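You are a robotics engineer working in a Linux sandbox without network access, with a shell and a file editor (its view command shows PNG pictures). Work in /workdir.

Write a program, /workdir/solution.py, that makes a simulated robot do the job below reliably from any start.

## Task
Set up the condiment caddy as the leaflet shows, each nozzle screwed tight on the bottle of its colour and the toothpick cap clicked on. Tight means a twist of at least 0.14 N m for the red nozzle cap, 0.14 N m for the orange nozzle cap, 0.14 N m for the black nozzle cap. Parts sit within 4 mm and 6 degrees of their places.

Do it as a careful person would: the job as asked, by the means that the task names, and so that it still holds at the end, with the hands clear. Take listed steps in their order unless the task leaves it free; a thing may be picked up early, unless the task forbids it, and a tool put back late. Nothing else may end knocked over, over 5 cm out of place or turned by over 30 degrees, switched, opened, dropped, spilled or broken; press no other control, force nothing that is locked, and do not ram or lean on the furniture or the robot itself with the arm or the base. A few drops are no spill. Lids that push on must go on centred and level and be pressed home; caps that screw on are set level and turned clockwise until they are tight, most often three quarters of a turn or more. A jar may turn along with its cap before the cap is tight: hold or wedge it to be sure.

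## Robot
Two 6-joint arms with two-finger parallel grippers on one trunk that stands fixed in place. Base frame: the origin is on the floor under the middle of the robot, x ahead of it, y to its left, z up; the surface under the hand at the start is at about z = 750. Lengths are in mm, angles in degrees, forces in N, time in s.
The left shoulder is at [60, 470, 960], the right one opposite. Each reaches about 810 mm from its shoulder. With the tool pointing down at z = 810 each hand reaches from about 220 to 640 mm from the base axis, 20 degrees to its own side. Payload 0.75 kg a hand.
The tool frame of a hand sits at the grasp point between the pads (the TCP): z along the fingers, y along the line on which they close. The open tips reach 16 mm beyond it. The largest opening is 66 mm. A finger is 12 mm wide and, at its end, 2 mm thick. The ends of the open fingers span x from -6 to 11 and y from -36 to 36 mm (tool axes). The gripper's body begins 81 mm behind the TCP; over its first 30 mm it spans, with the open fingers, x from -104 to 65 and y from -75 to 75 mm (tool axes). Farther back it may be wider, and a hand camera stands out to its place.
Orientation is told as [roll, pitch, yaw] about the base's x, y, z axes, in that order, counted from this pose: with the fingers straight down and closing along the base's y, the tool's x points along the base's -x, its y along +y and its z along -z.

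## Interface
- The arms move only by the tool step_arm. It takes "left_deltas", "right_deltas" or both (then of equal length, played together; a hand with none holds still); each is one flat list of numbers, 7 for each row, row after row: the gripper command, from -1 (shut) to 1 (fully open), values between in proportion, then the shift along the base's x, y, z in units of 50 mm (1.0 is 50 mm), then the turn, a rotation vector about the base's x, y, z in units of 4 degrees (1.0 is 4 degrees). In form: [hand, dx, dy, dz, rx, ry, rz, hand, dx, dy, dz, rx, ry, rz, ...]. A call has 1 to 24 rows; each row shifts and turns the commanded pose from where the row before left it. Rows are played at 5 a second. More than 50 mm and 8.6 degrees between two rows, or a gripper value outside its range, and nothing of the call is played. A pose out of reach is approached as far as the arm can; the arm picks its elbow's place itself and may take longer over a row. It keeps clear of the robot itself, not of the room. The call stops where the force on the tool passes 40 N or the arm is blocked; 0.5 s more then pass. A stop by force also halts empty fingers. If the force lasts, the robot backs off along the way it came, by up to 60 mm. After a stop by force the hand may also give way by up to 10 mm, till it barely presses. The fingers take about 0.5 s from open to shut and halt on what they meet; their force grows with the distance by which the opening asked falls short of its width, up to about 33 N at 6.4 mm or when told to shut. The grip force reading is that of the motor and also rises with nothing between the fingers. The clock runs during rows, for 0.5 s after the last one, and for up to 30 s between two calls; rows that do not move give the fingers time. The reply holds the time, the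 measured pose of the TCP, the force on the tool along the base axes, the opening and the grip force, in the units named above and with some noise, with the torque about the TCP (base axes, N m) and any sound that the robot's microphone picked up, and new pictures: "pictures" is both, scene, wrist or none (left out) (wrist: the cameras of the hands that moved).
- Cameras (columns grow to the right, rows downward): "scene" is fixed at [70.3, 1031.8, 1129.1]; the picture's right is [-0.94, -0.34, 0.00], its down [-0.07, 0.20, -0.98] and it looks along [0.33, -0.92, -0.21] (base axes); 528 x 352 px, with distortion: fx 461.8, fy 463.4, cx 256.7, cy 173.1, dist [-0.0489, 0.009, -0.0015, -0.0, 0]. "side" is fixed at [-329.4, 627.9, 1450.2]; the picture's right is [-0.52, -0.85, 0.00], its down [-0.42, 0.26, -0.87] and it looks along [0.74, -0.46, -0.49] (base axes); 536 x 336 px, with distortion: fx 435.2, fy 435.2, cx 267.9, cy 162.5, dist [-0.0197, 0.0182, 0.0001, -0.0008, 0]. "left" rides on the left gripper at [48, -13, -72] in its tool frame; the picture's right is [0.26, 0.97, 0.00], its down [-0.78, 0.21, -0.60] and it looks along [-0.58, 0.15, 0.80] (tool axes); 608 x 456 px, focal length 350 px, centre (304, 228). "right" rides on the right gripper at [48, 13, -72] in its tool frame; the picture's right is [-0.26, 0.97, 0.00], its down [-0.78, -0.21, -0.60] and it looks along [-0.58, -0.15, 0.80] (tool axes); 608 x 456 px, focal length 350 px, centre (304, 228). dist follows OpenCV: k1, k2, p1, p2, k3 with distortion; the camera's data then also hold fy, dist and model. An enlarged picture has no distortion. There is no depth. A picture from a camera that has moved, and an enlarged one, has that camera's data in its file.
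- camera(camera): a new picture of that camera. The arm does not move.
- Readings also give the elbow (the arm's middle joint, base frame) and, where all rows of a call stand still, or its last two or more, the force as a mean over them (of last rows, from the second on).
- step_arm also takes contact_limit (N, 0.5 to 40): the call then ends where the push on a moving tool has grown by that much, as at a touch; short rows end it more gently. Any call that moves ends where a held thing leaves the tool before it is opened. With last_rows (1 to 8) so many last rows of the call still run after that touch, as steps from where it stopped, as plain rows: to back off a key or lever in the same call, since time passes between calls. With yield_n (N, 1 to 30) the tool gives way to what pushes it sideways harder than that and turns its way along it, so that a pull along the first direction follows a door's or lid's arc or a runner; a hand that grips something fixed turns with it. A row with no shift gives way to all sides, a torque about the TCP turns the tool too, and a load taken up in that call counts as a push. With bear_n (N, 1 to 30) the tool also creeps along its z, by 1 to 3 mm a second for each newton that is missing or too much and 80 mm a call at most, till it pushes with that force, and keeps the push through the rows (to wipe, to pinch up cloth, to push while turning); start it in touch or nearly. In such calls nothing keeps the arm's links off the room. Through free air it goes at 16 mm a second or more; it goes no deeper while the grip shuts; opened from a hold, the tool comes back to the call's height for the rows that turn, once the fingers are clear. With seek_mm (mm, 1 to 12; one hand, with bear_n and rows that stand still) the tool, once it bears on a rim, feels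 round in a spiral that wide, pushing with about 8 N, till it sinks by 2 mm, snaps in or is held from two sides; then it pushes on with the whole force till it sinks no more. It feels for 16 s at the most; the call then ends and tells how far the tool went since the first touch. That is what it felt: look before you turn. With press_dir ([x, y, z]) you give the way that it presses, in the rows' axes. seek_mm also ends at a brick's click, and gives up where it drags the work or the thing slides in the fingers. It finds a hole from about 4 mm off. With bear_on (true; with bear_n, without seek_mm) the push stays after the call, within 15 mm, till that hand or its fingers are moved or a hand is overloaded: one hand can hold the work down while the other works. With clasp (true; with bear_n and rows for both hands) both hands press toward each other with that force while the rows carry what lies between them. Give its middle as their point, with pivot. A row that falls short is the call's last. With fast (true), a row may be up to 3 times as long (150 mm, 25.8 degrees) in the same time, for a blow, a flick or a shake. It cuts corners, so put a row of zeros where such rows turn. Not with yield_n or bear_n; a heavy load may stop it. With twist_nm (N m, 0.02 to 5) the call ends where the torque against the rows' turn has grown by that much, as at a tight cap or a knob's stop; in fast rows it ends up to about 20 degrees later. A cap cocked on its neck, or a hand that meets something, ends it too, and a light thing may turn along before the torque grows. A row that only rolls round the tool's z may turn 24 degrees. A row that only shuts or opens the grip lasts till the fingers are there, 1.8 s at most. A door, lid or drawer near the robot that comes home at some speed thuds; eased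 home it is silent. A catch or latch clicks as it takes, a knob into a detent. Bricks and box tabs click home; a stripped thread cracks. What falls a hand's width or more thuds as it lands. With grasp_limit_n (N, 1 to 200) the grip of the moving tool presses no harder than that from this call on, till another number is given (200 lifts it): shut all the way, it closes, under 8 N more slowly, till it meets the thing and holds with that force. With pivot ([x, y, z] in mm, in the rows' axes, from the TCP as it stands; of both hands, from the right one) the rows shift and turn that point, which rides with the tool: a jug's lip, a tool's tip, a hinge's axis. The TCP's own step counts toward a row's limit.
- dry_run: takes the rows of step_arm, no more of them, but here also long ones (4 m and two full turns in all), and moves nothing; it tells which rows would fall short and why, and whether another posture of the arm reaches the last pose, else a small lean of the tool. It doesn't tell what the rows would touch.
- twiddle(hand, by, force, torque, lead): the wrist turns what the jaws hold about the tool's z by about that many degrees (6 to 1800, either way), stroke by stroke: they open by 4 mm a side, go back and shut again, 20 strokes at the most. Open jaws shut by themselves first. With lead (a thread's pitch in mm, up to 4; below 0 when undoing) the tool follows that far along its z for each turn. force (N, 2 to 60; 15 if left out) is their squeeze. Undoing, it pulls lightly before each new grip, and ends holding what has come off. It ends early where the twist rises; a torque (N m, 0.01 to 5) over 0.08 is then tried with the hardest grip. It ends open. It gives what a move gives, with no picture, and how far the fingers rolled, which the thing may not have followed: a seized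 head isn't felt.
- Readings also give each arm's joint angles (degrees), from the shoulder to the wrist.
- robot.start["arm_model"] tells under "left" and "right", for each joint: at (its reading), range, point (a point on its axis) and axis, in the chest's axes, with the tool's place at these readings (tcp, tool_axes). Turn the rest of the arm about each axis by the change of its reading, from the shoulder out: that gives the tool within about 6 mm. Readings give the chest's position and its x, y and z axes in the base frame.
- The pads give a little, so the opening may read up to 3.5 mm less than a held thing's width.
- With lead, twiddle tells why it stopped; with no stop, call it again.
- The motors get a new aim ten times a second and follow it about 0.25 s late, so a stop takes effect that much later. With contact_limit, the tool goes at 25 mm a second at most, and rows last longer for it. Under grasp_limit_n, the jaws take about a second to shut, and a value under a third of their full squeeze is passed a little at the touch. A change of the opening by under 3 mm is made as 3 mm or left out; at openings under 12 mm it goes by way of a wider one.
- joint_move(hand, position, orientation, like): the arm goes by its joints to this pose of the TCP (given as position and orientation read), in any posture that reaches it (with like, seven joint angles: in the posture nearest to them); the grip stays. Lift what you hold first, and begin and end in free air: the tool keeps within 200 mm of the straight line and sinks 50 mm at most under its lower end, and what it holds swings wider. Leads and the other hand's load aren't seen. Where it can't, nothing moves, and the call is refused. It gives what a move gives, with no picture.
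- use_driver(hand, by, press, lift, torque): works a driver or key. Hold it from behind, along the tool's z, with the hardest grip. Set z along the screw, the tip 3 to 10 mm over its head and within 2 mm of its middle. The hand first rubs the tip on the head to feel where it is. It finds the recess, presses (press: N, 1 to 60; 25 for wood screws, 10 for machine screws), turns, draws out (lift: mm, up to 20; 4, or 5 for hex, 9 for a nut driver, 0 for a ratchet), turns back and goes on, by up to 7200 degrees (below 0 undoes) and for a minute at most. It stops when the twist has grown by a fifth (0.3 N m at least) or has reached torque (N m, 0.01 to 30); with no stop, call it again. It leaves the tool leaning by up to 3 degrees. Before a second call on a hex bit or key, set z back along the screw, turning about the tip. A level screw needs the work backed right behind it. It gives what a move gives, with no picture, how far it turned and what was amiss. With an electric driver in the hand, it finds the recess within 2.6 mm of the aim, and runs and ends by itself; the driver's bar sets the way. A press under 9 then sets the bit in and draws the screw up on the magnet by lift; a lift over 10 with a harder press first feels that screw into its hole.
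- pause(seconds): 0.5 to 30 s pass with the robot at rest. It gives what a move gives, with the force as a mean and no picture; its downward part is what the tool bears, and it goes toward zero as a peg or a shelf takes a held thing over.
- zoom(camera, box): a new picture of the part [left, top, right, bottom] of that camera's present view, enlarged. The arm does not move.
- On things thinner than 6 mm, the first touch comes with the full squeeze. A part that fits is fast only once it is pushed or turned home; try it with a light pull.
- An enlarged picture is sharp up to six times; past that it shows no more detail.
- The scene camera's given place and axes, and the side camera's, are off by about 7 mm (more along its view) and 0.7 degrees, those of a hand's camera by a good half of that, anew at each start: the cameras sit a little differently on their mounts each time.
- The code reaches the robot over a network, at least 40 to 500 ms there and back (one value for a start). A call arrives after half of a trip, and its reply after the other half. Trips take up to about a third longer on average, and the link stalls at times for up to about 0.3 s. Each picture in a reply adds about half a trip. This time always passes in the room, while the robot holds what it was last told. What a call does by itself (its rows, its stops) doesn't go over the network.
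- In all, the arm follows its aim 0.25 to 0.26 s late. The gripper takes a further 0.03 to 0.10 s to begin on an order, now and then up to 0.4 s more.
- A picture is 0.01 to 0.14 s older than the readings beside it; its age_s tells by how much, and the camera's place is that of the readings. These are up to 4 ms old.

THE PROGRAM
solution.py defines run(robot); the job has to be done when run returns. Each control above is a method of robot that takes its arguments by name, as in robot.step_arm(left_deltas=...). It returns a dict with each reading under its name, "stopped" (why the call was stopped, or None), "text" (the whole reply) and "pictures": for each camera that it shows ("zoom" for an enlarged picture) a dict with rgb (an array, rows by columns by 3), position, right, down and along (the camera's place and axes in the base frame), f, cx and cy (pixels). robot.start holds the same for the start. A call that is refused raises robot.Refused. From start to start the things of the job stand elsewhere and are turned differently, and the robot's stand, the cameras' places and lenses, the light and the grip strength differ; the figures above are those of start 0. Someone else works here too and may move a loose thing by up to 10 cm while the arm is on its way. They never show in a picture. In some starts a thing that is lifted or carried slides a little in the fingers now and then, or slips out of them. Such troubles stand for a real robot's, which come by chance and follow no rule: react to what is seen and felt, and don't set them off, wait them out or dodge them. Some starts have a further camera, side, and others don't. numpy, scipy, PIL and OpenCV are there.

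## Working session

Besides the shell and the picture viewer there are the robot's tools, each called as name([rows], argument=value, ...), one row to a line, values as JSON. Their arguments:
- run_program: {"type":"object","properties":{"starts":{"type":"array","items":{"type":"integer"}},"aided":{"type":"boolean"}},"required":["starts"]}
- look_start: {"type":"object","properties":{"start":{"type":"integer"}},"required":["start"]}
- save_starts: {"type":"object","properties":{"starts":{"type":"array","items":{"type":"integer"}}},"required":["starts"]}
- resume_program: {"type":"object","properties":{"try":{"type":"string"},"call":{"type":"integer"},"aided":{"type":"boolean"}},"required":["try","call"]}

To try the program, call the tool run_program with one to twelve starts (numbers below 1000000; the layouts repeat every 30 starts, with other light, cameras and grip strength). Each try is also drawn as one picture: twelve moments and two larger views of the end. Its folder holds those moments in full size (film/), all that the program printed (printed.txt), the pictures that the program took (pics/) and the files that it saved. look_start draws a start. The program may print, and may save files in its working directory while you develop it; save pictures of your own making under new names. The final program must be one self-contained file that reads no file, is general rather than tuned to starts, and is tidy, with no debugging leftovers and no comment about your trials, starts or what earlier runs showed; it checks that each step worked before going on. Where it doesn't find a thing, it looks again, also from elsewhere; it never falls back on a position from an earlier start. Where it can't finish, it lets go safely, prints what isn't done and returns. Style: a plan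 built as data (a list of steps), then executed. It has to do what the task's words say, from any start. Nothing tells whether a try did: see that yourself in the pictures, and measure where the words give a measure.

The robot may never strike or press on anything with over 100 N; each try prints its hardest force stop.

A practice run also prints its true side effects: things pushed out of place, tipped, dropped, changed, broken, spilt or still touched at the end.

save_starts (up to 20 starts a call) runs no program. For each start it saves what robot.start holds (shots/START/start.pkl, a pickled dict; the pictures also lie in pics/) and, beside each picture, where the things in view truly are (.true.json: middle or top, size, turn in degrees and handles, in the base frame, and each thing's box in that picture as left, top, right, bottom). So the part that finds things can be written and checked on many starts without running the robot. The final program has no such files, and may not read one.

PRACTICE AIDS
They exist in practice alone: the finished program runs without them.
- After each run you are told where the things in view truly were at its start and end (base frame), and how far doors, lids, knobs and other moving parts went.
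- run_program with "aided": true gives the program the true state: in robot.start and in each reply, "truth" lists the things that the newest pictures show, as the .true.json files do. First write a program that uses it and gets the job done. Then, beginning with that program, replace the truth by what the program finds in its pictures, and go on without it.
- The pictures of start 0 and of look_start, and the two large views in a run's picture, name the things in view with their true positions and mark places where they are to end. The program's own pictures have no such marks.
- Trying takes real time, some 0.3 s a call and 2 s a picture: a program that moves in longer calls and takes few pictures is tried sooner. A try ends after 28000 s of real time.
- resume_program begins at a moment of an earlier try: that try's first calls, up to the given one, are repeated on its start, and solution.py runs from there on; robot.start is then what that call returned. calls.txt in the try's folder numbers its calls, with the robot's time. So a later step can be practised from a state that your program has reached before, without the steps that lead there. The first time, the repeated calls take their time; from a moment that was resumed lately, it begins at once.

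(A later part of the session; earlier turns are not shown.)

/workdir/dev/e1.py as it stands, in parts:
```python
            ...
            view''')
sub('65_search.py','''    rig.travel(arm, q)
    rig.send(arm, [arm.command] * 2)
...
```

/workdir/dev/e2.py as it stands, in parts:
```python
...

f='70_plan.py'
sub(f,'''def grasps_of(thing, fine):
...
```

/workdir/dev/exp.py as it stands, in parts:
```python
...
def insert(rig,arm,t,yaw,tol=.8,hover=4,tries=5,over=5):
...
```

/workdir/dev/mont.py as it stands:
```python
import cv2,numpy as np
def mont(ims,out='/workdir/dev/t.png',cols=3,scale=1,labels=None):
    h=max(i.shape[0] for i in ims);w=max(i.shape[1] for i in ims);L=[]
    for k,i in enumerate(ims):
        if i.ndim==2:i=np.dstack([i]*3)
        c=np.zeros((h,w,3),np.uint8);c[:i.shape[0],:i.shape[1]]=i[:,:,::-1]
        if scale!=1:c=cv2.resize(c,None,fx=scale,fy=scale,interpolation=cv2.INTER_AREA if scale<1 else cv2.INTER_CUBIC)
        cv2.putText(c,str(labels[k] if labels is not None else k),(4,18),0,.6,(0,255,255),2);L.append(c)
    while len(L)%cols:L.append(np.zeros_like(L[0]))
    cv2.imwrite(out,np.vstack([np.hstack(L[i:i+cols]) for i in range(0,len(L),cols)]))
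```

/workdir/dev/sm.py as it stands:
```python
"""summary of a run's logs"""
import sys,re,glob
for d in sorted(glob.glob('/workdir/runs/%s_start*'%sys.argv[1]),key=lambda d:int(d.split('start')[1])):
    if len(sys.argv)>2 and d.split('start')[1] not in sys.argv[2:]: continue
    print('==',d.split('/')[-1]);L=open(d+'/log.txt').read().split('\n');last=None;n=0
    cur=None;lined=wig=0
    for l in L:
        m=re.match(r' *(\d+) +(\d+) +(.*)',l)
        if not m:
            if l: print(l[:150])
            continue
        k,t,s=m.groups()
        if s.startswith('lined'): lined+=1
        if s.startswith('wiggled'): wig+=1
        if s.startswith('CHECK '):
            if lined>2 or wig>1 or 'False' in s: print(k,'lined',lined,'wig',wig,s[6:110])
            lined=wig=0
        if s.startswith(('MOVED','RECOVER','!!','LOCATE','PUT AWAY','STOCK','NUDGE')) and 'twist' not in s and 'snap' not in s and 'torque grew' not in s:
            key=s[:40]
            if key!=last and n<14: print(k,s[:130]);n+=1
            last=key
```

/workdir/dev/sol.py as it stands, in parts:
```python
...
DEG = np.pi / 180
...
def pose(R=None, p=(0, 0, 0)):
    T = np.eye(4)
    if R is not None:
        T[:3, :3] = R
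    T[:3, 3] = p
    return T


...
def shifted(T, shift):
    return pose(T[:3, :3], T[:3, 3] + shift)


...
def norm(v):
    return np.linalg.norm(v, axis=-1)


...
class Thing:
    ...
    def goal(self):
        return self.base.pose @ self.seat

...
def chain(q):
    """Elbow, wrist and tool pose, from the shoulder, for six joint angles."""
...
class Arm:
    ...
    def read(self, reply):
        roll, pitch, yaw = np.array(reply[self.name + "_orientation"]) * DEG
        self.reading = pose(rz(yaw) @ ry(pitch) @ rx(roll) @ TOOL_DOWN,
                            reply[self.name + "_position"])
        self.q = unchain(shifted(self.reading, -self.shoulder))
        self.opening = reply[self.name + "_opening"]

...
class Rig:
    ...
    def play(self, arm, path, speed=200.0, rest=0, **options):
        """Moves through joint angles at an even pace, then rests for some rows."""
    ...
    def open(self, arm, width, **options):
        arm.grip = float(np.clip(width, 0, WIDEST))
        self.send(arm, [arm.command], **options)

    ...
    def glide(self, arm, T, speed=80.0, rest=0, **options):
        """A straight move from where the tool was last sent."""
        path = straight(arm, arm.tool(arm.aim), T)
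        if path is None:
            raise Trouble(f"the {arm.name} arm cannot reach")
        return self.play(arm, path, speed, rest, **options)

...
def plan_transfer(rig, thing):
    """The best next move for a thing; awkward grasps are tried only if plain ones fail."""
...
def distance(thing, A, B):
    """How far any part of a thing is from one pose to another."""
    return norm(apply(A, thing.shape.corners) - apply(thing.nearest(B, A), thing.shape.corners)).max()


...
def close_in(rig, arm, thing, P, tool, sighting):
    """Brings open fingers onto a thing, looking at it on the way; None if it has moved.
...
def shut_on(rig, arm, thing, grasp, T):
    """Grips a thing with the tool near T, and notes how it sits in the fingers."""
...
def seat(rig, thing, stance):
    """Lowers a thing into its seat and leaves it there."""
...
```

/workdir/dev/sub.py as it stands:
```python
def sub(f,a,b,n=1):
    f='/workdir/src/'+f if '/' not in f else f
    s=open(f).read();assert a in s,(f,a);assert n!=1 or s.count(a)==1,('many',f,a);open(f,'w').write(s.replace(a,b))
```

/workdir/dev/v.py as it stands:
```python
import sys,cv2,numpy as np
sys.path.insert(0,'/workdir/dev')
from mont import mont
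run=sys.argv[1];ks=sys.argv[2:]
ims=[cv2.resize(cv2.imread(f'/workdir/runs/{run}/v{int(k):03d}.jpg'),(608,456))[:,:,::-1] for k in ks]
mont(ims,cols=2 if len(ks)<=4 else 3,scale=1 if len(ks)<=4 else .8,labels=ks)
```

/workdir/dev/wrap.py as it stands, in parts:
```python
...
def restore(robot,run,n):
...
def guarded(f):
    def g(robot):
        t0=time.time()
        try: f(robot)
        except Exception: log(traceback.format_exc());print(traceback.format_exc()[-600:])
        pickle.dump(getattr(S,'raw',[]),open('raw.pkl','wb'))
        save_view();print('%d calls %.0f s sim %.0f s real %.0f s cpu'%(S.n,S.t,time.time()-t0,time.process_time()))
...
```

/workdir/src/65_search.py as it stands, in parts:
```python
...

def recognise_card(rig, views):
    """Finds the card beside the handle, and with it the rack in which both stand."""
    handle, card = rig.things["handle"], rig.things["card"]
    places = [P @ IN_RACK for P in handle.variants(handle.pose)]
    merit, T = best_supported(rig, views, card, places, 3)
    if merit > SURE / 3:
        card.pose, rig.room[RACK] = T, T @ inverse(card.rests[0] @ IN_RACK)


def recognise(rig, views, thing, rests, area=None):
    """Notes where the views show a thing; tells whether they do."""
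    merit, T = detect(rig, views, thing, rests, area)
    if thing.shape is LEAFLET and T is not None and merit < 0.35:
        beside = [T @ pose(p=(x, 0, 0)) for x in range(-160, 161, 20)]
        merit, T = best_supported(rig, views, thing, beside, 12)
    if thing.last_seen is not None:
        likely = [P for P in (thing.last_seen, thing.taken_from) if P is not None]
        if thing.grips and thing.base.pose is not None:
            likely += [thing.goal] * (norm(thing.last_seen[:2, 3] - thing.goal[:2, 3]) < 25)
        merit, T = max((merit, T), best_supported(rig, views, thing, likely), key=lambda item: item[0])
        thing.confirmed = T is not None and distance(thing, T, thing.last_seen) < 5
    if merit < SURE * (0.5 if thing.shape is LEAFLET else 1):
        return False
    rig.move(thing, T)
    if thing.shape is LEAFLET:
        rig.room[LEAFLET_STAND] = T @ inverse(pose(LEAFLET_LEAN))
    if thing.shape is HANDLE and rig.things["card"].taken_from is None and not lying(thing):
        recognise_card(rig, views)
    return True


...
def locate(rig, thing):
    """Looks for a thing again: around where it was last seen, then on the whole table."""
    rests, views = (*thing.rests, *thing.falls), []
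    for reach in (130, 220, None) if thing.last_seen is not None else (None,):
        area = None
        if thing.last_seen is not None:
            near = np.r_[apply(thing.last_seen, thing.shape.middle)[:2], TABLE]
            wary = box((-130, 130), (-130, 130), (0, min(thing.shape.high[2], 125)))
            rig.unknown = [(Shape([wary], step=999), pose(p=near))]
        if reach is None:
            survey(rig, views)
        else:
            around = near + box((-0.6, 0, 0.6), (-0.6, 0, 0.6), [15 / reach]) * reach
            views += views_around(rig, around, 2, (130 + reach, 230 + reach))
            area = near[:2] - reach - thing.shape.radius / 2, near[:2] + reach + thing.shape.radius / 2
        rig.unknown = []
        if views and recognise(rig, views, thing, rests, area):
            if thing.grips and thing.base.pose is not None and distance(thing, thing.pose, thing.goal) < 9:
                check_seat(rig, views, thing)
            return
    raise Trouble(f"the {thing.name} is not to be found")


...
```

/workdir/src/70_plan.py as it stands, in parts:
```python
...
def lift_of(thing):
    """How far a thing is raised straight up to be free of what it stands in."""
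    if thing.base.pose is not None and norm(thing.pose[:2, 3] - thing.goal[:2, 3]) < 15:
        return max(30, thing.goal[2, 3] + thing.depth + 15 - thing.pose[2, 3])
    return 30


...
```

```bash
cd /workdir/dev; python3 - <<'EOF'
from sub import sub
sub('65_search.py','''        if thing.grips and thing.base.pose is not None:
            likely += [thing.goal] * (norm(thing.last_seen[:2, 3] - thing.goal[:2, 3]) < 25)
''','''        if near_seat(thing, thing.last_seen, 25):
            likely.append(thing.goal)
''')
sub('65_search.py','''            if thing.grips and thing.base.pose is not None and distance(thing, thing.pose, thing.goal) < 9:
''','''            if near_seat(thing, thing.pose, 9) and abs(thing.pose[2, 3] - thing.goal[2, 3]) < 9:
''')
sub('65_search.py','''def recognise_card(rig, views):''','''def near_seat(thing, T, reach):
    """Whether a pose is about over the thing's seat."""
    return (thing.base is not None and thing.base.pose is not None
            and norm(T[:2, 3] - thing.goal[:2, 3]) < reach)


def recognise_card(rig, views):''')
sub('70_plan.py','''    if thing.base.pose is not None and norm(thing.pose[:2, 3] - thing.goal[:2, 3]) < 15:''','''    if near_seat(thing, thing.pose, 15):''')
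s=open('wrap.py').read()
s=s.replace("print(traceback.format_exc()[-600:])","print(traceback.format_exc()[-90:])")
open('wrap.py','w').write(s)
EOF
cd ..; ./build.sh; python3 dev/sm.py 026 | cut -c1-150 | grep -v "^  \|^Trace\|^TypeE"
```

```text
== 026_start2
535 lined 2 wig 2 handle True [1.2 0.  0.1] true off seat [-1.  1.  0.] tilt 0.0 yaw 0.0
601 lined 2 wig 0 chopsticks False [3.7 0.  0. ] true off seat [2.1 2.3 1. ] tilt 0.0 yaw 134.0
== 026_start3
122 MOVED lid [364.0, -348.0, 763.0] 0 -> [402.0, -285.0, 763.0] 0
123 RECOVER the lid is not where it should be False
127 LOCATE lid
== 026_start7
216 !! stopped in row 6 (right hand): the force on the tool passed its limit at 40 N (the readings are from after the []
218 !! stopped in row 4 (right hand): the force on the tool passed its limit at 40 N (the readings are from after the []
218 RECOVER the right arm was stopped: stopped in row 4 (right hand): the force on the tool passed its limit at 40 N (the readings are
219 STOCK
220 !! stopped in row 4 (right hand): the force on the tool passed its limit at 40 N (the readings are from after the []
220 RECOVER the right arm was stopped: stopped in row 4 (right hand): the force on the tool passed its limit at 40 N (the readings are
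221 STOCK
222 !! stopped in row 5 (right hand): the force on the tool passed its limit at 40 N (the readings are from after the []
222 RECOVER the right arm was stopped: stopped in row 5 (right hand): the force on the tool passed its limit at 40 N (the readings are
223 STOCK
233 PUT AWAY
424 lined 4 wig 1 orange nozzle True [0.1 0.  0. ] true off seat [0. 0. 0.] tilt 0.0 yaw -75.0
521 MOVED handle [708.0, 163.0, 813.0] 0 -> [719.0, 158.0, 816.0] 12
521 MOVED card [662.0, 182.0, 793.0] 0 -> [680.0, 178.0, 794.0] 7
521 RECOVER the handle is not where it should be False
== 026_start8
64 MOVED pot [455.0, -349.0, 776.0] 0 -> [384.0, -399.0, 776.0] 0
65 RECOVER the pot is not where it should be False
69 LOCATE pot
== 026_start9
147 RECOVER the cup is not where it should be False
150 LOCATE cup
== 026_start10
140 lined 4 wig 4 tissue box True [2.3 0.  0.3] true off seat [-1.8  1.3 -0.1] tilt 0.0 yaw 0.0
189 !! stopped in row 3 (right hand): the force on the tool passed its limit at 40 N (the readings are from after the []
189 RECOVER the right arm was stopped: stopped in row 3 (right hand): the force on the tool passed its limit at 40 N (the readings are
190 STOCK
558 MOVED handle [667.0, 143.0, 813.0] 0 -> [676.0, 142.0, 815.0] 11
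558 MOVED card [617.0, 144.0, 793.0] 0 -> [634.0, 142.0, 794.0] 3
== 026_start14
143 lined 4 wig 2 cup True [1. 0. 0.] true off seat [ 1. -1.  0.] tilt 0.0 yaw 149.0
556 MOVED red bottle [604.0, -150.0, 818.0] 0 -> [603.0, -149.0, 832.0] 1
557 MOVED red bottle [603.0, -149.0, 832.0] 1 -> [604.0, -150.0, 823.0] 1
558 MOVED red bottle [604.0, -150.0, 823.0] 1 -> [603.0, -149.0, 838.0] 1
559 MOVED red bottle [603.0, -149.0, 838.0] 1 -> [605.0, -149.0, 830.0] 0
560 MOVED red bottle [605.0, -149.0, 830.0] 0 -> [603.0, -149.0, 838.0] 0
561 MOVED red bottle [603.0, -149.0, 838.0] 0 -> [604.0, -150.0, 828.0] 0
562 MOVED red bottle [604.0, -150.0, 828.0] 0 -> [605.0, -149.0, 818.0] 0
656 MOVED handle [684.0, 215.0, 813.0] 0 -> [701.0, 211.0, 824.0] 20
656 MOVED card [634.0, 216.0, 793.0] 0 -> [661.0, 217.0, 796.0] 15
657 MOVED card [661.0, 217.0, 796.0] 15 -> [674.0, 215.0, 793.0] 5
684 RECOVER the card is not where it should be False
687 LOCATE card
== 026_start17
197 lined 2 wig 2 red bottle True [1.  0.  0.3] true off seat [-0.3 -1.6  0. ] tilt 0.0 yaw 0.0
616 lined 2 wig 2 card True [0.6 0.  0.4] true off seat [-1.3  0.6  0. ] tilt 0.0 yaw 0.0
== 026_start22
519 MOVED handle [599.0, 218.0, 813.0] 0 -> [604.0, 215.0, 813.0] 6
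519 MOVED card [557.0, 244.0, 793.0] 0 -> [566.0, 240.0, 793.0] 0
== 026_start26
235 lined 2 wig 2 red bottle True [1.1 0.  0.4] true off seat [-0.8 -1.3  0. ] tilt 0.0 yaw 1.0
479 MOVED handle [606.0, 232.0, 813.0] 0 -> [613.0, 230.0, 814.0] 7
479 MOVED card [557.0, 243.0, 793.0] 0 -> [568.0, 241.0, 793.0] 6
548 lined 2 wig 1 card False [3.5 0.  0.1] true off seat [-1.5 -2.   0.1] tilt 4.0 yaw 0.0
== 026_start28
186 lined 2 wig 2 black bottle True [1.4 0.  0.8] true off seat [-1.4 -1.3  0. ] tilt 0.0 yaw 0.0
575 lined 2 wig 2 card False [ 5.  -0.   0.3] true off seat [ 3.2 -1.2  0.1] tilt 4.0 yaw 0.0
591 MOVED chopsticks [234.0, -93.0, 763.0] 90 -> [246.0, -93.0, 765.0] 90
648 LOCATE chopsticks
== 026_start29
129 MOVED lid [494.0, -551.0, 763.0] 0 -> [526.0, -627.0, 763.0] 0
130 RECOVER the lid is not where it should be False
134 LOCATE lid
```

```bash
cd /workdir; awk '$1>=196 && $1<=240' runs/026_start7/log.txt | cut -c1-190; echo; awk '$1>=180 && $1<=200' runs/026_start10/log.txt | cut -c1-190
```

```text
 202   364  settled [-0.5  0.8 -1.3]
 203   365  lowered 18.0 True h 18.2 miss [ 0.3 -0.   0.2] F [0.2, -0.2, 3.0] M [-0.07, 0.07, -0.2] op 30.6
 204   366  lowered -2 True h 0.1 miss [1.2 0.1 2.1] F [-1.7, 0.9, 6.7] M [-0.02, 0.21, -0.16] op 30.7
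 205   366   v070 jar 0.51/51 d [ 0.6  0.1 -0.1] [ 0.2 -0.1  0. ] err [ 0.1 -0.1  0.6]
 205   366   v070 caddy 0.78/94 d [ 0.4 -0.4  0.5] [ 0.  -0.1 -0.2] err [0.2 0.3 0.5]
 205   366  lined [1.5 0.3 0.1] true off seat [-0.5  1.4  0. ] tilt 0.0 yaw -42.0
 205   366  let go miss [1.2 0.1 2.1] F [-1.7, 0.9, 6.7] M [-0.02, 0.21, -0.16] op 30.7
 209   372   v071 caddy 0.87/147 d [-0.2  0.2  0.5] [ 0.  -0.   0.1] err [-0.   0.5  0.5]
 209   372   v071 jar 0.68/59 d [ 0.3 -0.4  0.3] [ 0.4  1.2 -0. ] err [-1.1  0.6  0.3]
 209   372  CHECK jar True [0.7 0.  0. ] true off seat [0.5 1.4 0. ] tilt 0.0 yaw -42.0
 209   372  CHECKPOINT 
 209   372  PLAN black bottle 2.8 R tilt 50 z78 x0 op 66 at [590.  49. 750.] seat R tilt 50 z78 x0 op 60 at [ 538. -168.  758.] 0s
 211   376  v072 black bottle 0.60/97 d [-0.6  0.7 -0. ] [ 0.   0.  -0.3] err [ 1.2  0.4 -0. ]
 213   378  v073 black bottle 0.67/116 d [ 0.5 -0.1  0.4] [-0.  -0.  -0.8] err [1.7 0.3 0.4]
 214   381  settled [ 1.3 -1.  -0.4]
 215   382  shut black bottle miss [ 1.7 -0.6 -0.3] F [-11.8, -12.2, 1.8] M [0.15, -0.23, 0.05] op 45.4
 216   384    !! stopped in row 6 (right hand): the force on the tool passed its limit at 40 N (the readings are from after the []
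 217   384  v074 black bottle 0.61/99 d [-0.3  0.3  0.3] [ 0.6 -0.1 -0.1] err [1.3 0.5 0.2]
 217   384  ONWARD black bottle seat R tilt 50 z78 x0 op 60 at [ 538. -168.  758.] 1.2 0s
 218   386    !! stopped in row 4 (right hand): the force on the tool passed its limit at 40 N (the readings are from after the []
 218   386   RECOVER the right arm was stopped: stopped in row 4 (right hand): the force on the tool passed its limit at 40 N (the readings are from after the stop); the commanded pose is no
 219   387    STOCK
 220   389       !! stopped in row 4 (right hand): the force on the tool passed its limit at 40 N (the readings are from after the []
 220   389    take_stock raised the right arm was stopped: stopped in row 4 (right hand): the force on the tool passed its limit at 40 N (the readings are from after the stop); the commanded
 220   389   recover raised the right arm was stopped: stopped in row 4 (right hand): the force on the tool passed its limit at 40 N (the readings are from after the stop); the commanded pos
 220   389  recover raised the right arm was stopped: stopped in row 4 (right hand): the force on the tool passed its limit at 40 N (the readings are from after the stop); the commanded pose
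 220   389   RECOVER the right arm was stopped: stopped in row 4 (right hand): the force on the tool passed its limit at 40 N (the readings are from after the stop); the commanded pose is no
 221   390    STOCK
 222   392       !! stopped in row 5 (right hand): the force on the tool passed its limit at 40 N (the readings are from after the []
 222   392    take_stock raised the right arm was stopped: stopped in row 5 (right hand): the force on the tool passed its limit at 40 N (the readings are from after the stop); the commanded
 222   392   recover raised the right arm was stopped: stopped in row 5 (right hand): the force on the tool passed its limit at 40 N (the readings are from after the stop); the commanded pos
 222   392  recover raised the right arm was stopped: stopped in row 5 (right hand): the force on the tool passed its limit at 40 N (the readings are from after the stop); the commanded pose
 222   392   RECOVER the right arm was stopped: stopped in row 5 (right hand): the force on the tool passed its limit at 40 N (the readings are from after the stop); the commanded pose is no
 223   392    STOCK
 233   414   PUT AWAY
 237   425    v080 black bottle 0.38/100 d [-0.  -1.3 -1.7] [-4.8  0.1  0. ] err [-1.3  1.6 -0.4]
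 238   427    play 25 miss [ 1.6 -0.5  6.7] F [6.6, 5.1, -0.9] M [-0.16, 0.23, -0.06] op 45.5
 238   427    let go miss [ 1.6 -0.5  6.7] F [6.6, 5.1, -0.9] M [-0.16, 0.23, -0.06] op 45.5

 180   337   v065 caddy 0.87/206 d [-0.1 -0.2  0.3] [0. 0. 0.] err [0.  0.2 0.3]
 180   337   v065 jar 0.76/57 d [-0.1  0.2 -2. ] [-1.   2.5  0. ] err [ 0.4  0.2 -2. ]
 180   337  CHECK jar True [0.4 0.  0. ] true off seat [-0.   0.4  0. ] tilt 0.0 yaw 100.0
 180   337  CHECKPOINT 
 180   337  PLAN black bottle 9.0 R tilt 55 z114 x0 op 46 at [704. -81. 750.] seat R tilt 55 z114 x0 op 40 at [ 497. -145.  758.] 4s
 182   344  v066 black bottle 0.75/78 d [-0.8 -0.1 -0.3] [-0.   0.  -2.6] err [ 0.4  0.2 -0.3]
 184   347  v067 black bottle 0.70/103 d [-0.3 -0.9  0.3] [ 0.  -0.  -0.5] err [ 0.1 -0.7  0.3]
 185   349  settled [0.5 0.3 0.3]
 186   350  shut black bottle miss [0.5 0.7 0.5] F [-19.0, -9.1, 2.6] M [0.02, -0.09, -0.01] op 25.7
 188   352  v068 black bottle 0.69/82 d [-1.7 -0.3 -0.3] [-1.5  2.6  0.3] err [-1.2 -1.4 -0. ]
 188   352  ONWARD black bottle seat R tilt 58 z114 x0 op 40 at [ 497. -145.  758.] 1.3 0s
 189   353    !! stopped in row 3 (right hand): the force on the tool passed its limit at 40 N (the readings are from after the []
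 189   353   RECOVER the right arm was stopped: stopped in row 3 (right hand): the force on the tool passed its limit at 40 N (the readings are from after the stop); the commanded pose is no
 190   354    STOCK
 200   374  ONWARD black bottle seat R tilt 58 z114 x0 op 40 at [ 497. -145.  758.] 1.3 0s
```

```bash
cd /workdir/dev; cat > fs.py <<'EOF'
from exp import *
import sys
for run,lo,hi in (('026_start7',213,224),('026_start10',185,192)):
    R=pickle.load(open(f'/workdir/runs/{run}/raw.pkl','rb'))
    for r in R:
        if lo<=r['n']<=hi:
            w=[round(float(norm(chain(q)[1]))) for q in r['cmd']]
            print(r['n'],r['arm'],'q',(r['q']/DEG).round(1),'wr %.0f'%norm(chain(r['q'])[1]),'cmd wr',w[:10],'F',r['F'][:3],(r['stop'] or '')[:18]);
            if r['stop']: print('    ',(np.array(r['cmd'])[:7,1:3]/DEG).round(1).tolist())
# force reading vs stretch
out=[]
for f in glob.glob('/workdir/runs/026_*/raw.pkl'):
    for r in pickle.load(open(f,'rb')): out.append((norm(chain(r['q'])[1]),norm(np.array(r['F'][:3])),bool(r['load'])))
o=np.array(out)
for lo,hi in zip([300,500,540,560,570,580,585,590,595,600],[500,540,560,570,580,585,590,595,600,610]):
    k=(o[:,0]>=lo)&(o[:,0]<hi)
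    if k.any(): print(lo,hi,k.sum(),np.percentile(o[k,1],[50,90,100]).round(1))
EOF
python3 fs.py
```

```text
214 right q [ 45.6  66.   36.8 -16.4  28.7  22.5] wr 591 cmd wr [577, 579, 583, 587, 592, 592] F [-11.0, -12.6, 4.3] 
215 right q [ 45.6  66.3  36.1 -16.2  29.2  21.9] wr 592 cmd wr [592] F [-11.8, -12.2, 1.8] 
216 right q [ 45.6  66.   35.6 -15.3  31.5  21.5] wr 592 cmd wr [592, 592, 592, 592, 593, 593] F [-13.9, -15.6, -0.2] stopped in row 6 (
     [[64.6, 36.1], [63.8, 36.1], [63.0, 35.9], [62.1, 35.7], [61.3, 35.3], [61.3, 35.3]]
218 right q [43.4 61.  44.3 -6.2 28.9  9.3] wr 581 cmd wr [587, 579, 571, 567, 561, 555, 549, 543, 537, 532] F [-10.6, -11.0, 1.5] stopped in row 4 (
     [[59.6, 40.0], [54.0, 45.7], [49.3, 50.1], [45.7, 52.7], [41.9, 55.5], [38.0, 58.4], [34.2, 61.1]]
219 left q [ -7.3 -17.7 106.3   1.8  88.3  -6.7] wr 409 cmd wr [409] F [-1.7, -0.2, -1.0] 
220 right q [ 46.8  57.4  50.3 -12.4  30.3  18. ] wr 571 cmd wr [577, 571, 565, 559, 554, 549, 543, 538, 532, 525] F [-11.5, -12.4, 0.3] stopped in row 4 (
     [[55.5, 46.9], [51.5, 50.1], [47.4, 53.3], [43.3, 56.6], [40.2, 59.1], [37.2, 61.4], [34.3, 63.7]]
221 left q [ -7.3 -17.6 106.3   1.8  88.3  -6.8] wr 409 cmd wr [409] F [-2.5, 0.8, -1.5] 
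222 right q [ 43.2  55.8  47.4   8.4  38.8 -10.4] wr 576 cmd wr [574, 576, 577, 574, 572, 570, 567, 565, 562, 560] F [-3.8, -3.6, -1.3] stopped in row 5 (
     [[53.9, 48.8], [51.7, 47.2], [49.2, 46.9], [46.4, 48.6], [43.6, 49.8], [40.8, 51.1], [38.0, 52.3]]
223 left q [ -7.2 -17.6 106.3   1.7  88.3  -6.7] wr 409 cmd wr [409] F [-2.0, 0.0, -0.7] 
224 right q [  5.3 -16.7 106.    2.6  90.6   4.4] wr 410 cmd wr [580, 585, 585, 580, 575, 569, 563, 557, 550, 543] F [7.5, 0.6, 1.2] 
185 right q [ 29.5  61.8  40.1  21.6  25.5 -31.5] wr 587 cmd wr [576, 581, 586, 586] F [-18.4, -8.7, 2.3] 
186 right q [ 29.5  61.9  40.   22.   25.5 -31.7] wr 587 cmd wr [586] F [-19.0, -9.1, 2.6] 
187 right q [ 29.5  59.7  40.   20.   27.7 -29.5] wr 587 cmd wr [586, 586, 586, 587, 588, 588] F [16.2, 8.7, -8.7] 
189 right q [ 28.8  53.1  52.   30.2  29.3 -43.4] wr 568 cmd wr [572, 560, 548, 534, 519, 504, 487, 470, 458, 456] F [-14.1, -6.1, 0.6] stopped in row 3 (
     [[49.6, 49.9], [43.9, 55.9], [38.3, 61.8], [32.9, 67.6], [27.6, 73.2], [22.4, 78.8], [17.3, 84.2]]
190 left q [ -7.3 -16.4 105.1   1.9  89.2  -7.9] wr 414 cmd wr [412] F [0.3, 0.0, 0.6] 
191 right q [  8.6 -15.9 105.7  -5.2  89.7   8.3] wr 412 cmd wr [570, 572, 574, 568, 562, 555, 549, 542, 535, 527] F [8.2, 1.2, 3.5] 
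300 500 1241 [ 7.5 11.4 16.3]
500 540 581 [ 9.  15.7 19.6]
540 560 473 [ 9.2 18.2 22.5]
560 570 489 [ 9.8 18.1 23.8]
570 580 659 [12.1 19.5 29.9]
580 585 239 [13.7 19.5 26.9]
585 590 102 [12.2 21.1 31.2]
590 595 68 [18.8 22.8 28.5]
595 600 22 [18.  21.2 24.6]
```

```bash
cd /workdir; ls runs/026_start7/ck_*; sed -n 208,219p runs/026_start7/calls.txt | cut -c1-150; cat > solution.py <<'EOF'
import sys;sys.path.insert(0,'/workdir/dev')
from full import *
@guarded
def run(robot):
    rig=restore(robot,'026_start7',209);S.rig=rig
    th=rig.things['black bottle'];arm=rig.arms[1]
    stance=plan_transfer(rig,th)[2];arm.grip=stance.opening
    T=close_in(rig,arm,th,stance.pose,stance.grasp.tool,sight_standing)
    shut_on(rig,arm,th,stance.grasp,T)
    def st(tag,r):
        print(tag,(r or '')[:16],'q',(arm.q[1:3]/DEG).round(1),'aim',(arm.aim[1:3]/DEG).round(1),'wr %.0f'%norm(chain(arm.q)[1]),'F',rig.reply['right_wrist_force'],'%.0f'%norm(np.array(rig.reply['right_wrist_force'])))
    st('start',None)
    for h in (6,12,18,24,30,40): st('up%d'%h,rig.glide(arm,shifted(T,h*UP),30,1))
    q0=arm.aim.copy()
    for d2,d3,name in ((-12,0,'J2 up'),(0,14,'J3 bend'),(-12,14,'both')):
        for sp in (160,80,40):
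            q1=q0+np.array([0,d2,d3,0,0,0])*DEG
            if d2==0: qa=q0+np.array([0,-12,0,0,0,0])*DEG;q1=qa+np.array([0,0,14,0,0,0])*DEG
            else: qa=q0
            st(' to',rig.play(arm,list(np.linspace(arm.aim,qa,5)[1:]),40,2))
            st('%s %d'%(name,sp),rig.play(arm,list(np.linspace(qa,q1,7)[1:]),sp,2))
EOF
```

```text
runs/026_start7/ck_101.pkl
runs/026_start7/ck_121.pkl
runs/026_start7/ck_146.pkl
runs/026_start7/ck_184.pkl
runs/026_start7/ck_209.pkl
runs/026_start7/ck_242.pkl
runs/026_start7/ck_267.pkl
runs/026_start7/ck_371.pkl
runs/026_start7/ck_494.pkl
runs/026_start7/ck_514.pkl
runs/026_start7/ck_61.pkl
runs/026_start7/ck_80.pkl
208 371.5 s step_arm
209 371.7 s camera
210 375.6 s step_arm
211 375.7 s camera
212 378.5 s step_arm
213 378.6 s camera
214 380.6 s step_arm
215 382.1 s step_arm
216 383.9 s step_arm
217 384.1 s camera
218 386.3 s step_arm
219 387.1 s step_arm
```

resume_program(try="026_start7", call=209, aided=true)

```text
start 7: the program ran to its end; ended at 432 s after 30 calls; force stops 4, the hardest at 40 N; side effects: cd soy is still touched; picture: runs/027_start7/film.png
truly, at the start (base frame, mm): condiment caddy middle [586.0, -138.0, 767.0], turned -92.0 degrees; handle board middle [708.0, 163.0, 813.0], turned -112.0 degrees; table number middle [662.0, 182.0, 793.0], turned -112.0 degrees; chilli sauce bottle middle [408.0, 312.0, 810.0], turned -67.0 degrees; tomato sauce bottle middle [489.0, 244.0, 810.0], turned 178.0 degrees; soy sauce bottle middle [594.0, 48.0, 810.0], turned 35.0 degrees; relish pot middle [532.0, -335.0, 776.0], turned 99.0 degrees; pot lid middle [419.0, -372.0, 763.0], turned -24.0 degrees; chopstick cup middle [539.0, -473.0, 795.0], turned -122.0 degrees; chopstick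 bundle middle [433.0, -141.0, 763.0], turned 159.0 degrees; toothpick jar middle [742.0, -373.0, 781.0], turned -118.0 degrees; tissue box middle [400.0, -493.0, 781.0], turned -55.0 degrees; red nozzle cap middle [577.0, 285.0, 762.0], turned -1.0 degrees; orange nozzle cap middle [450.0, 93.0, 762.0], turned -12.0 degrees; black nozzle cap middle [473.0, 177.0, 762.0], turned 95.0 degrees; toothpick jar cap middle [756.0, -438.0, 757.0], turned -127.0 degrees
truly, at the end (base frame, mm): condiment caddy middle [586.0, -138.0, 767.0], turned -92.0 degrees; handle board middle [708.0, 163.0, 813.0], turned -112.0 degrees; table number middle [662.0, 182.0, 793.0], turned -112.0 degrees; chilli sauce bottle middle [408.0, 312.0, 810.0], turned -67.0 degrees; tomato sauce bottle middle [542.0, -103.0, 818.0], turned 89.0 degrees; soy sauce bottle middle [570.0, 25.0, 878.0], turned 36.0 degrees; relish pot middle [632.0, -47.0, 784.0], turned -161.0 degrees; pot lid middle [633.0, -47.0, 817.0], turned 153.0 degrees; chopstick cup middle [631.0, -124.0, 803.0], turned -48.0 degrees; chopstick bundle middle [433.0, -141.0, 763.0], turned 159.0 degrees; toothpick jar middle [540.0, -236.0, 789.0], turned -134.0 degrees; tissue box middle [628.0, -218.0, 789.0], turned 88.0 degrees; red nozzle cap middle [577.0, 287.0, 762.0], turned 25.0 degrees; orange nozzle cap middle [450.0, 95.0, 762.0], turned 14.0 degrees; black nozzle cap middle [476.0, 177.0, 762.0], turned 69.0 degrees; toothpick jar cap middle [756.0, -438.0, 757.0], turned -127.0 degrees
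start  q [65.7 37.1] aim [65.5 37.7] wr 591 F [-13.6, -15.3, 2.5] 21
up6  q [65.7 37.1] aim [65.  37.6] wr 590 F [8.1, 9.3, -7.4] 14
up12  q [65.6 36.8] aim [64.4 37.5] wr 591 F [11.0, 11.6, -9.4] 19
up18  q [65.4 36.6] aim [63.9 37.4] wr 591 F [4.8, 4.2, -9.9] 12
up24  q [64.7 36.7] aim [63.4 37.2] wr 591 F [3.8, 4.8, -10.3] 12
up30  q [64.3 36.3] aim [63. 37.] wr 591 F [4.3, 4.9, -9.7] 12
up40  q [64.1 35.1] aim [62.3 36.4] wr 593 F [2.9, 3.8, -9.2] 10
 to  q [64.  35.1] aim [62.3 36.4] wr 593 F [4.8, 3.8, -9.6] 11
J2 up 160 stopped in row 2 q [63.8 35.1] aim [63.8 35.1] wr 593 F [-13.9, -14.3, -1.4] 20
 to  q [62.8 37.5] aim [62.3 36.4] wr 590 F [17.5, 19.4, -6.9] 27
J2 up 80 stopped in row 6 q [62.3 36.4] aim [62.3 36.4] wr 591 F [5.7, 6.5, -0.2] 9
 to  q [62.2 36.7] aim [62.3 36.4] wr 591 F [4.9, 5.4, -0.1] 7
J2 up 40  q [50.5 38.3] aim [50.3 36.4] wr 589 F [7.5, 7.6, -6.4] 12
 to  q [50.5 38.3] aim [50.3 36.4] wr 589 F [6.5, 7.9, -6.3] 12
J3 bend 160  q [50.4 51.6] aim [50.3 50.4] wr 569 F [14.1, 14.9, -2.5] 21
 to  q [50.1 37.6] aim [50.3 36.4] wr 590 F [-3.0, -3.8, -6.7] 8
J3 bend 80  q [50.3 51.3] aim [50.3 50.4] wr 569 F [10.3, 10.7, -2.1] 15
 to  q [49.8 39. ] aim [50.3 36.4] wr 588 F [12.0, 13.4, -2.5] 18
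J3 bend 40  q [50.1 51.6] aim [50.3 50.4] wr 569 F [9.9, 8.6, -4.0] 14
 to  q [62.5 37.2] aim [62.3 36.4] wr 590 F [-15.3, -15.6, 0.7] 22
both 160 stopped in row 3 q [61.5 42.1] aim [61.5 42.1] wr 584 F [-14.0, -14.6, -0.1] 20
 to  q [63.3 36. ] aim [62.3 36.4] wr 592 F [-5.8, -6.7, -0.3] 9
both 80 stopped in row 4 q [62.9 38.9] aim [62.9 38.9] wr 588 F [-15.6, -14.9, 0.6] 22
 to  q [62.9 36.8] aim [62.3 36.4] wr 591 F [4.1, 4.0, -5.7] 8
both 40  q [51.3 51.1] aim [50.3 50.4] wr 570 F [15.0, 16.5, -5.9] 23
239 calls 432 s sim 86 s real 2 s cpu
```

```bash
cd /workdir; awk '$1>=118 && $1<=160' runs/026_start9/log.txt | cut -c1-170 | grep -v "^  F\|^Tr"| head -60
```

```text
 120   271  settled [-1.6 -1.9 -0.6]
 121   273  lowered 18.0 True h 7.8 miss [ -2.   -3.3 -10.2] F [2.0, 2.8, 18.6] M [0.17, 0.36, 0.0] op 42.6
 122   274  lowered -2 True h -17.6 miss [ -6.3  -5.  -15.7] F [-1.0, 1.1, 17.3] M [-0.27, 0.45, -0.08] op 42.0
 123   274   v047 cup 0.13/94 0.17/90 d [2.3 1.2 6.2] [ 4.3 -9.9 -0.6] err [  3.3   1.6 -21.4]
 123   274   v047 caddy 0.39/181 d [ 0.4  0.8 -0.2] [ 0.   0.  -0.1] err [ 0.2  0.7 -0.2]
 123   274  lined [ 10.2 -17.3   2.4] true off seat [-22.1   7.   12.5] tilt 19.0 yaw 2.0
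 125   284  watch [ 22. 340. 196.] 0.6s
 127   284   v048,049 cup 0.12/191 0.17/207 d [-6.3 -6.4  3.9] [-4.3  2.2  0.2] err [ -6.1  -6.2 -25. ]
 127   284   v048,049 caddy 0.75/424 d [-1.4 -1.1  0.2] [0.1 0.  0.3] err [-0.2  0.5  0.2]
 127   284  lined [ 9.6 12.   3.7] true off seat [-19.7   6.1  42.7] tilt 16.0 yaw 2.0
 128   288  settled [0.5 1.4 1.6]
 129   290  lowered 18.0 True h 20.6 miss [2.  0.3 2.6] F [2.1, 1.5, 3.3] M [-0.1, 0.18, -0.04] op 42.0
 130   292  lowered -2 True h 0.3 miss [1.8 0.2 2.3] F [2.2, 2.5, 3.0] M [-0.11, 0.2, -0.03] op 42.0
 132   292   v050,051 cup 0.09/175 0.18/154 d [6.8 7.5 8. ] [ 11.  -15.1  -0.9] err [  8.    8.6 -19.5]
 132   292   v050,051 caddy 0.77/432 d [0.2 0.  0. ] [0.1 0.  0.1] err [0.1 0.6 0. ]
 132   292  lined [1.8 0.5 0.5] true off seat [-15.8  -1.2  30.7] tilt 20.0 yaw 2.0
 132   292  let go miss [1.8 0.2 2.3] F [2.2, 2.5, 3.0] M [-0.11, 0.2, -0.03] op 42.0
 137   300   v052,053 caddy 0.77/492 d [-0.1 -0.1  0. ] [ 0.  0. -0.] err [-0.   0.5  0. ]
 137   300   v052,053 cup 0.22/210 0.23/210 d [-4.7 -0.8 -1.3] [-0.4  0.2  0. ] err [14.7 15.  -5.3]
 137   300  check_seat raised the cup is not where it should be
 147   325   v054,055,056,057 caddy 0.72/859 d [ 0.2 -0.1 -0.1] [ 0.   0.  -0.1] err [ 0.1  0.3 -0.1]
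 147   325   v054,055,056,057 cup 0.12/286 0.12/288 d [-2.6  2.7  3.7] [ 1.2 -4.6  0. ] err [16.9 18.5 -0.3]
 147   325  check_seat raised the cup is not where it should be
 147   325   RECOVER the cup is not where it should be False
 150   332  LOCATE cup
 160   355    Traceback (most recent call last):
```

```bash
cd /workdir; awk '$1>=100 && $1<=121' runs/026_start9/log.txt | cut -c1-170; python3 dev/v.py 026_start9 45 46 47 49
```

```text
 102   236   v042 caddy 0.90/183 d [ 0.2 -0.3  0.2] [-0.   0.   0.1] err [-0.2 -0.   0.2]
 102   236   v042 tissue box 0.95/46 d [1.3 0.5 0.6] [-0.4  0.4  0.1] err [-0.  -0.4  0.7]
 102   236  CHECK tissue box True [1.5 0.  0. ] true off seat [ 1.4 -1.  -0.1] tilt 0.0 yaw 0.0
 102   236  CHECKPOINT 
 102   236  PLAN cup 0.2 R tilt 10 z73 x0 op 64 at [ 331. -172.  750.] seat R tilt 10 z73 x0 op 58 at [491. -47. 758.] 0s
 104   242  v043 cup 0.67/117 d [ 0.  -0.3 -0.6] [-0.  0. -0.] err [ 0.1  0.4 -0.6]
 106   246  v044 cup 0.66/140 d [-0.1  0.  -0.1] [ 0. -0. -0.] err [-0.   0.5 -0.1]
 107   248  settled [-0.6 -0.4 -0.1]
 108   249  shut cup miss [-0.4 -0.5 -0.4] F [-0.4, -0.4, 5.2] M [-0.09, 0.22, -0.04] op 42.3
 110   252  v045 cup 0.19/134 0.22/140 d [ 1.1  2.  10.5] [-0.   1.1  0. ] err [ 0.   0.3 36.8]
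 110   252  ONWARD cup seat R tilt 10 z73 x0 op 58 at [491. -47. 758.] 0.2 0s
 113   258   v046 cup 0.25/135 0.26/135 d [ 0.9  1.6 -3.7] [ 0.2  1.3 -0. ] err [ 0.5 -0.6 22.9]
 113   258   v046 caddy 0.88/190 d [ 0.1 -0.1  0.1] [ 0.  -0.   0.1] err [-0.1 -0.1  0.1]
 113   258  lined [ 4.2 52.5  0.7] true off seat [ 4.1 -3.  26. ] tilt 1.0 yaw 0.0
 120   271  settled [-1.6 -1.9 -0.6]
 121   273  lowered 18.0 True h 7.8 miss [ -2.   -3.3 -10.2] F [2.0, 2.8, 18.6] M [0.17, 0.36, 0.0] op 42.6
```

View /workdir/dev/t.png

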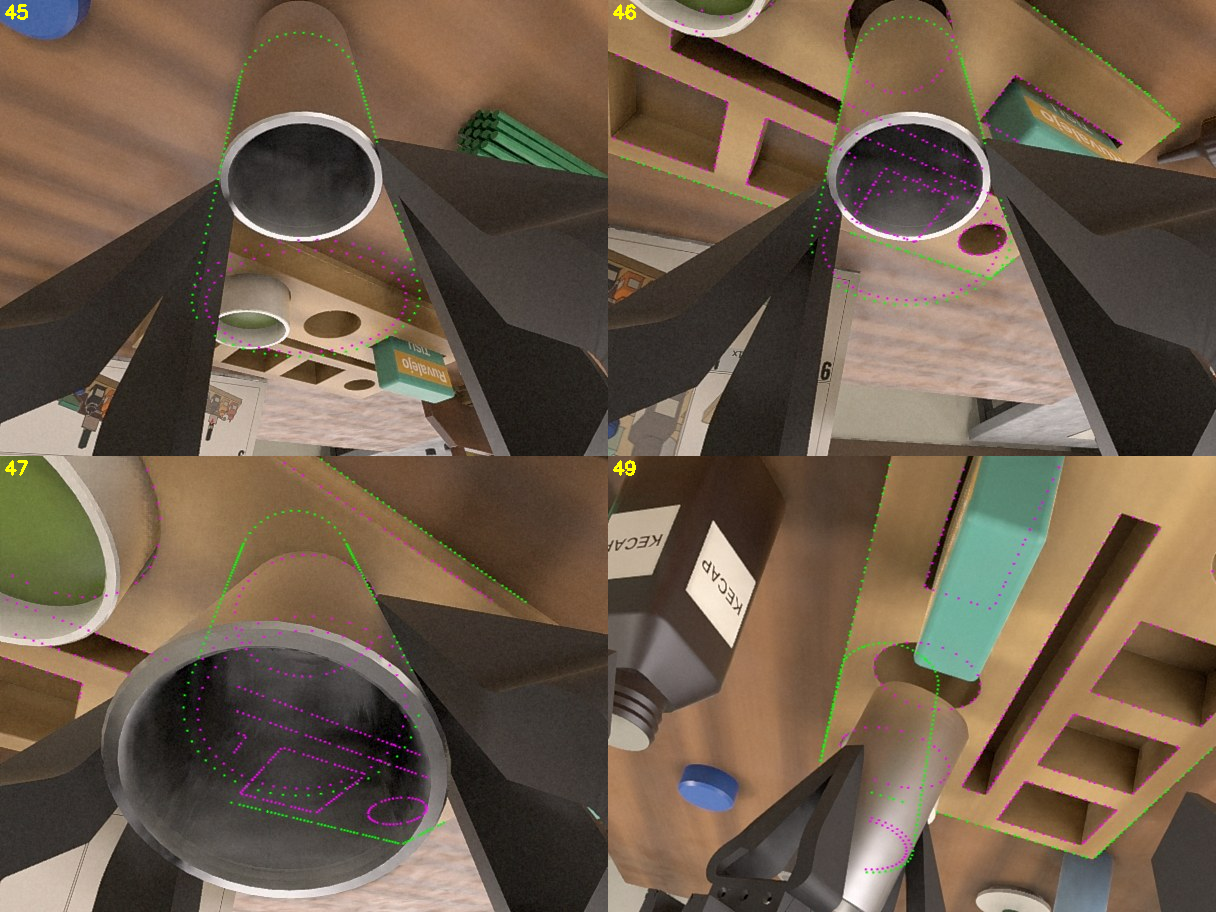

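```bash
cd /workdir; awk '$1>=505 && $1<=572' runs/026_start14/log.txt | cut -c1-175 | grep -v "^  F\|^Tr\|  v1[0-9]* red bottle\|!! stopped"| tail -48
```

```text
 519  1036  twisted 554  (right hand): the torque grew by the amount asked; the com M6 0.04 miss [0. 0. 0.] F [-15.8, -8.1, 0.3] M [0.11, -0.2, -0.08] op 32.8
 520  1036   v140 orange bottle 0.69/47 d [-0.1  0.5  0.7] [-0.   0.1  3.7] err [ 0.2  2.9 -1.3]
 520  1036  SQUARED -0.8 true off seat [-1.  1.  2.] tilt 0.0 yaw -2.0
 520  1036  let go miss [0. 0. 0.] F [-15.8, -8.1, 0.3] M [0.11, -0.2, -0.08] op 32.8
 524  1042   v141 orange bottle 0.67/48 d [ 0.  -0.9 -0.3] [-0.   0.1  0.4] err [ 0.3  2.  -0.3]
 524  1042   v141 orange nozzle 0.58/90 d [-0.5 -0.4 -0.6] [ 0. -0.  0.] err [-0.4 -0.5  0.9]
 524  1042  cap [ 2.6 -4.7  0.4] true off seat [ 0.  0. -6.] tilt 0.0 yaw -40.0 bottle -0.4 true  -2.0
 524  1042  CHECKPOINT 
 524  1042  PLAN red nozzle 5.4 L tilt 70 z10 x0 op 54 at [512. 146. 772.] table L tilt 70 z10 x0 op 48 at [392.  52. 759.] 1s
 527  1052  v142 red nozzle 0.61/82 d [-0.5  0.4  0.6] [-0.  -0.   0.1] err [-1.4  1.1  0.8]
 529  1055  v143 red nozzle 0.60/104 d [ 0.1 -0.2  0.4] [-0.  -0.   0.3] err [-1.3  0.9  0.7]
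 530  1058  settled [0.2 0.9 0.2]
 531  1059  shut red nozzle miss [1.  0.2 0.4] F [-5.4, 4.2, 4.8] M [-0.19, 0.01, -0.12] op 32.8
 533  1061  v144 red nozzle 0.58/94 d [-0.5  0.4  0.4] [-0.7 -0.5  0.5] err [-1.1 -0.1  0.6]
 533  1061  ONWARD red nozzle table L tilt 71 z10 x0 op 48 at [392.  52. 759.] 1.2 1s
 537  1073  v145 red nozzle 0.65/94 d [-0.2 -0.7  0. ] [-0.2 -0.1  0.2] err [-1.4 -2.   0. ]
 538  1076  play 25 miss [ 0.2 -0.6  3.2] F [-7.0, 12.1, 8.3] M [0.04, 0.0, 0.05] op 32.8
 538  1076  let go miss [ 0.2 -0.6  3.2] F [-7.0, 12.1, 8.3] M [0.04, 0.0, 0.05] op 32.8
 542  1080  v146 red nozzle 0.59/91 d [-0.2 -4.2 -0.4] [ 0.  0. -0.] err [-1.2 -1.7 -0.4]
 542  1080  PLAN red nozzle 0.6 R tilt 20 z10 x0 op 54 at [390.  45. 750.] seat R tilt 20 z10 x0 op 48 at [ 604. -143.  872.] 0s
 545  1090  v147 red nozzle 0.63/85 d [ 0.6  2.  -0.4] [-0.  0.  0.] err [-0.5  0.3 -0.4]
 547  1094  v148 red nozzle 0.66/102 d [-0.2 -0.1  0.2] [-0.  0.  0.] err [-0.7  0.2  0.2]
 548  1096  settled [ 1.7 -0.3  0.3]
 549  1098  shut red nozzle miss [1.9 0.5 0.6] F [-4.8, -7.3, 3.3] M [-0.16, 0.16, -0.01] op 32.5
 551  1100  v149 red nozzle 0.63/89 d [ 0.1 -0.2  0.8] [-0.2  0.4  0. ] err [-1.1 -0.2  0.8]
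 551  1100  ONWARD red nozzle seat R tilt 20 z10 x0 op 48 at [ 604. -143.  872.] 0.4 0s
 554  1108   v150 red nozzle 0.60/89 d [-0.1 -0.2 -0.3] [ 0.3 -0.2  0. ] err [-0.   0.   0.1]
 554  1108  lined [ 1.9 32.5  1. ] true off seat [ 1.9 -1.3 32. ] tilt 1.0 yaw 75.0
 556  1112     MOVED red bottle [604.0, -150.0, 818.0] 0 -> [603.0, -149.0, 832.0] 1
 557  1114     MOVED red bottle [603.0, -149.0, 832.0] 1 -> [604.0, -150.0, 823.0] 1
 558  1116     MOVED red bottle [604.0, -150.0, 823.0] 1 -> [603.0, -149.0, 838.0] 1
 559  1118     MOVED red bottle [603.0, -149.0, 838.0] 1 -> [605.0, -149.0, 830.0] 0
 560  1120     MOVED red bottle [605.0, -149.0, 830.0] 0 -> [603.0, -149.0, 838.0] 0
 561  1122     MOVED red bottle [603.0, -149.0, 838.0] 0 -> [604.0, -150.0, 828.0] 0
 561  1122  settled [-1.1  0.3 -0.5]
 562  1124     MOVED red bottle [604.0, -150.0, 828.0] 0 -> [605.0, -149.0, 818.0] 0
 562  1124  lowered -2 True h 1.4 miss [0.4 0.6 3.4] F [5.1, 4.0, 5.4] M [-0.2, 0.3, -0.07] op 32.4
 563  1124   v151 red nozzle 0.58/90 d [0.3 0.  0. ] [-0.2 -0.1  0. ] err [ 0.3 -0.1  1. ]
 563  1124  lined [0.6 0.8 0.4] true off seat [0. 0. 0.] tilt 0.0 yaw 76.0
 563  1124  let go miss [0.4 0.6 3.4] F [5.1, 4.0, 5.4] M [-0.2, 0.3, -0.07] op 32.4
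 567  1129   v152 red nozzle 0.61/97 d [-0.6 -0.5  0.3] [-0.3  0.4  0. ] err [0.1 0.6 0.3]
 567  1129  CHECK red nozzle True [0.1 0.  0. ] true off seat [0. 0. 0.] tilt 0.0 yaw 76.0
 567  1129  STROKES red nozzle 2.2 ('right', 90, 35) 0.2s
 569  1133   v153 red nozzle 0.59/85 d [-0.2  0.1  0.5] [-0.1  0.2 -0. ] err [0.2 0.3 0.5]
 569  1133  cap [0.3 0.7 0.2] true off seat [0. 0. 0.] tilt 0.0 yaw 76.0 bottle -1.2 true  -1.0
 571  1137   v154 red nozzle 0.55/97 d [-0.3  0.2  0.1] [ 0.1 -0.2 -0. ] err [0.  0.3 0.8]
 571  1137  cap [0.6 0.8 0. ] true off seat [0. 0. 0.] tilt 0.0 yaw 76.0 bottle -0.6 true  -1.0
 572  1140  settled [-0.5  1.   1.4]
```

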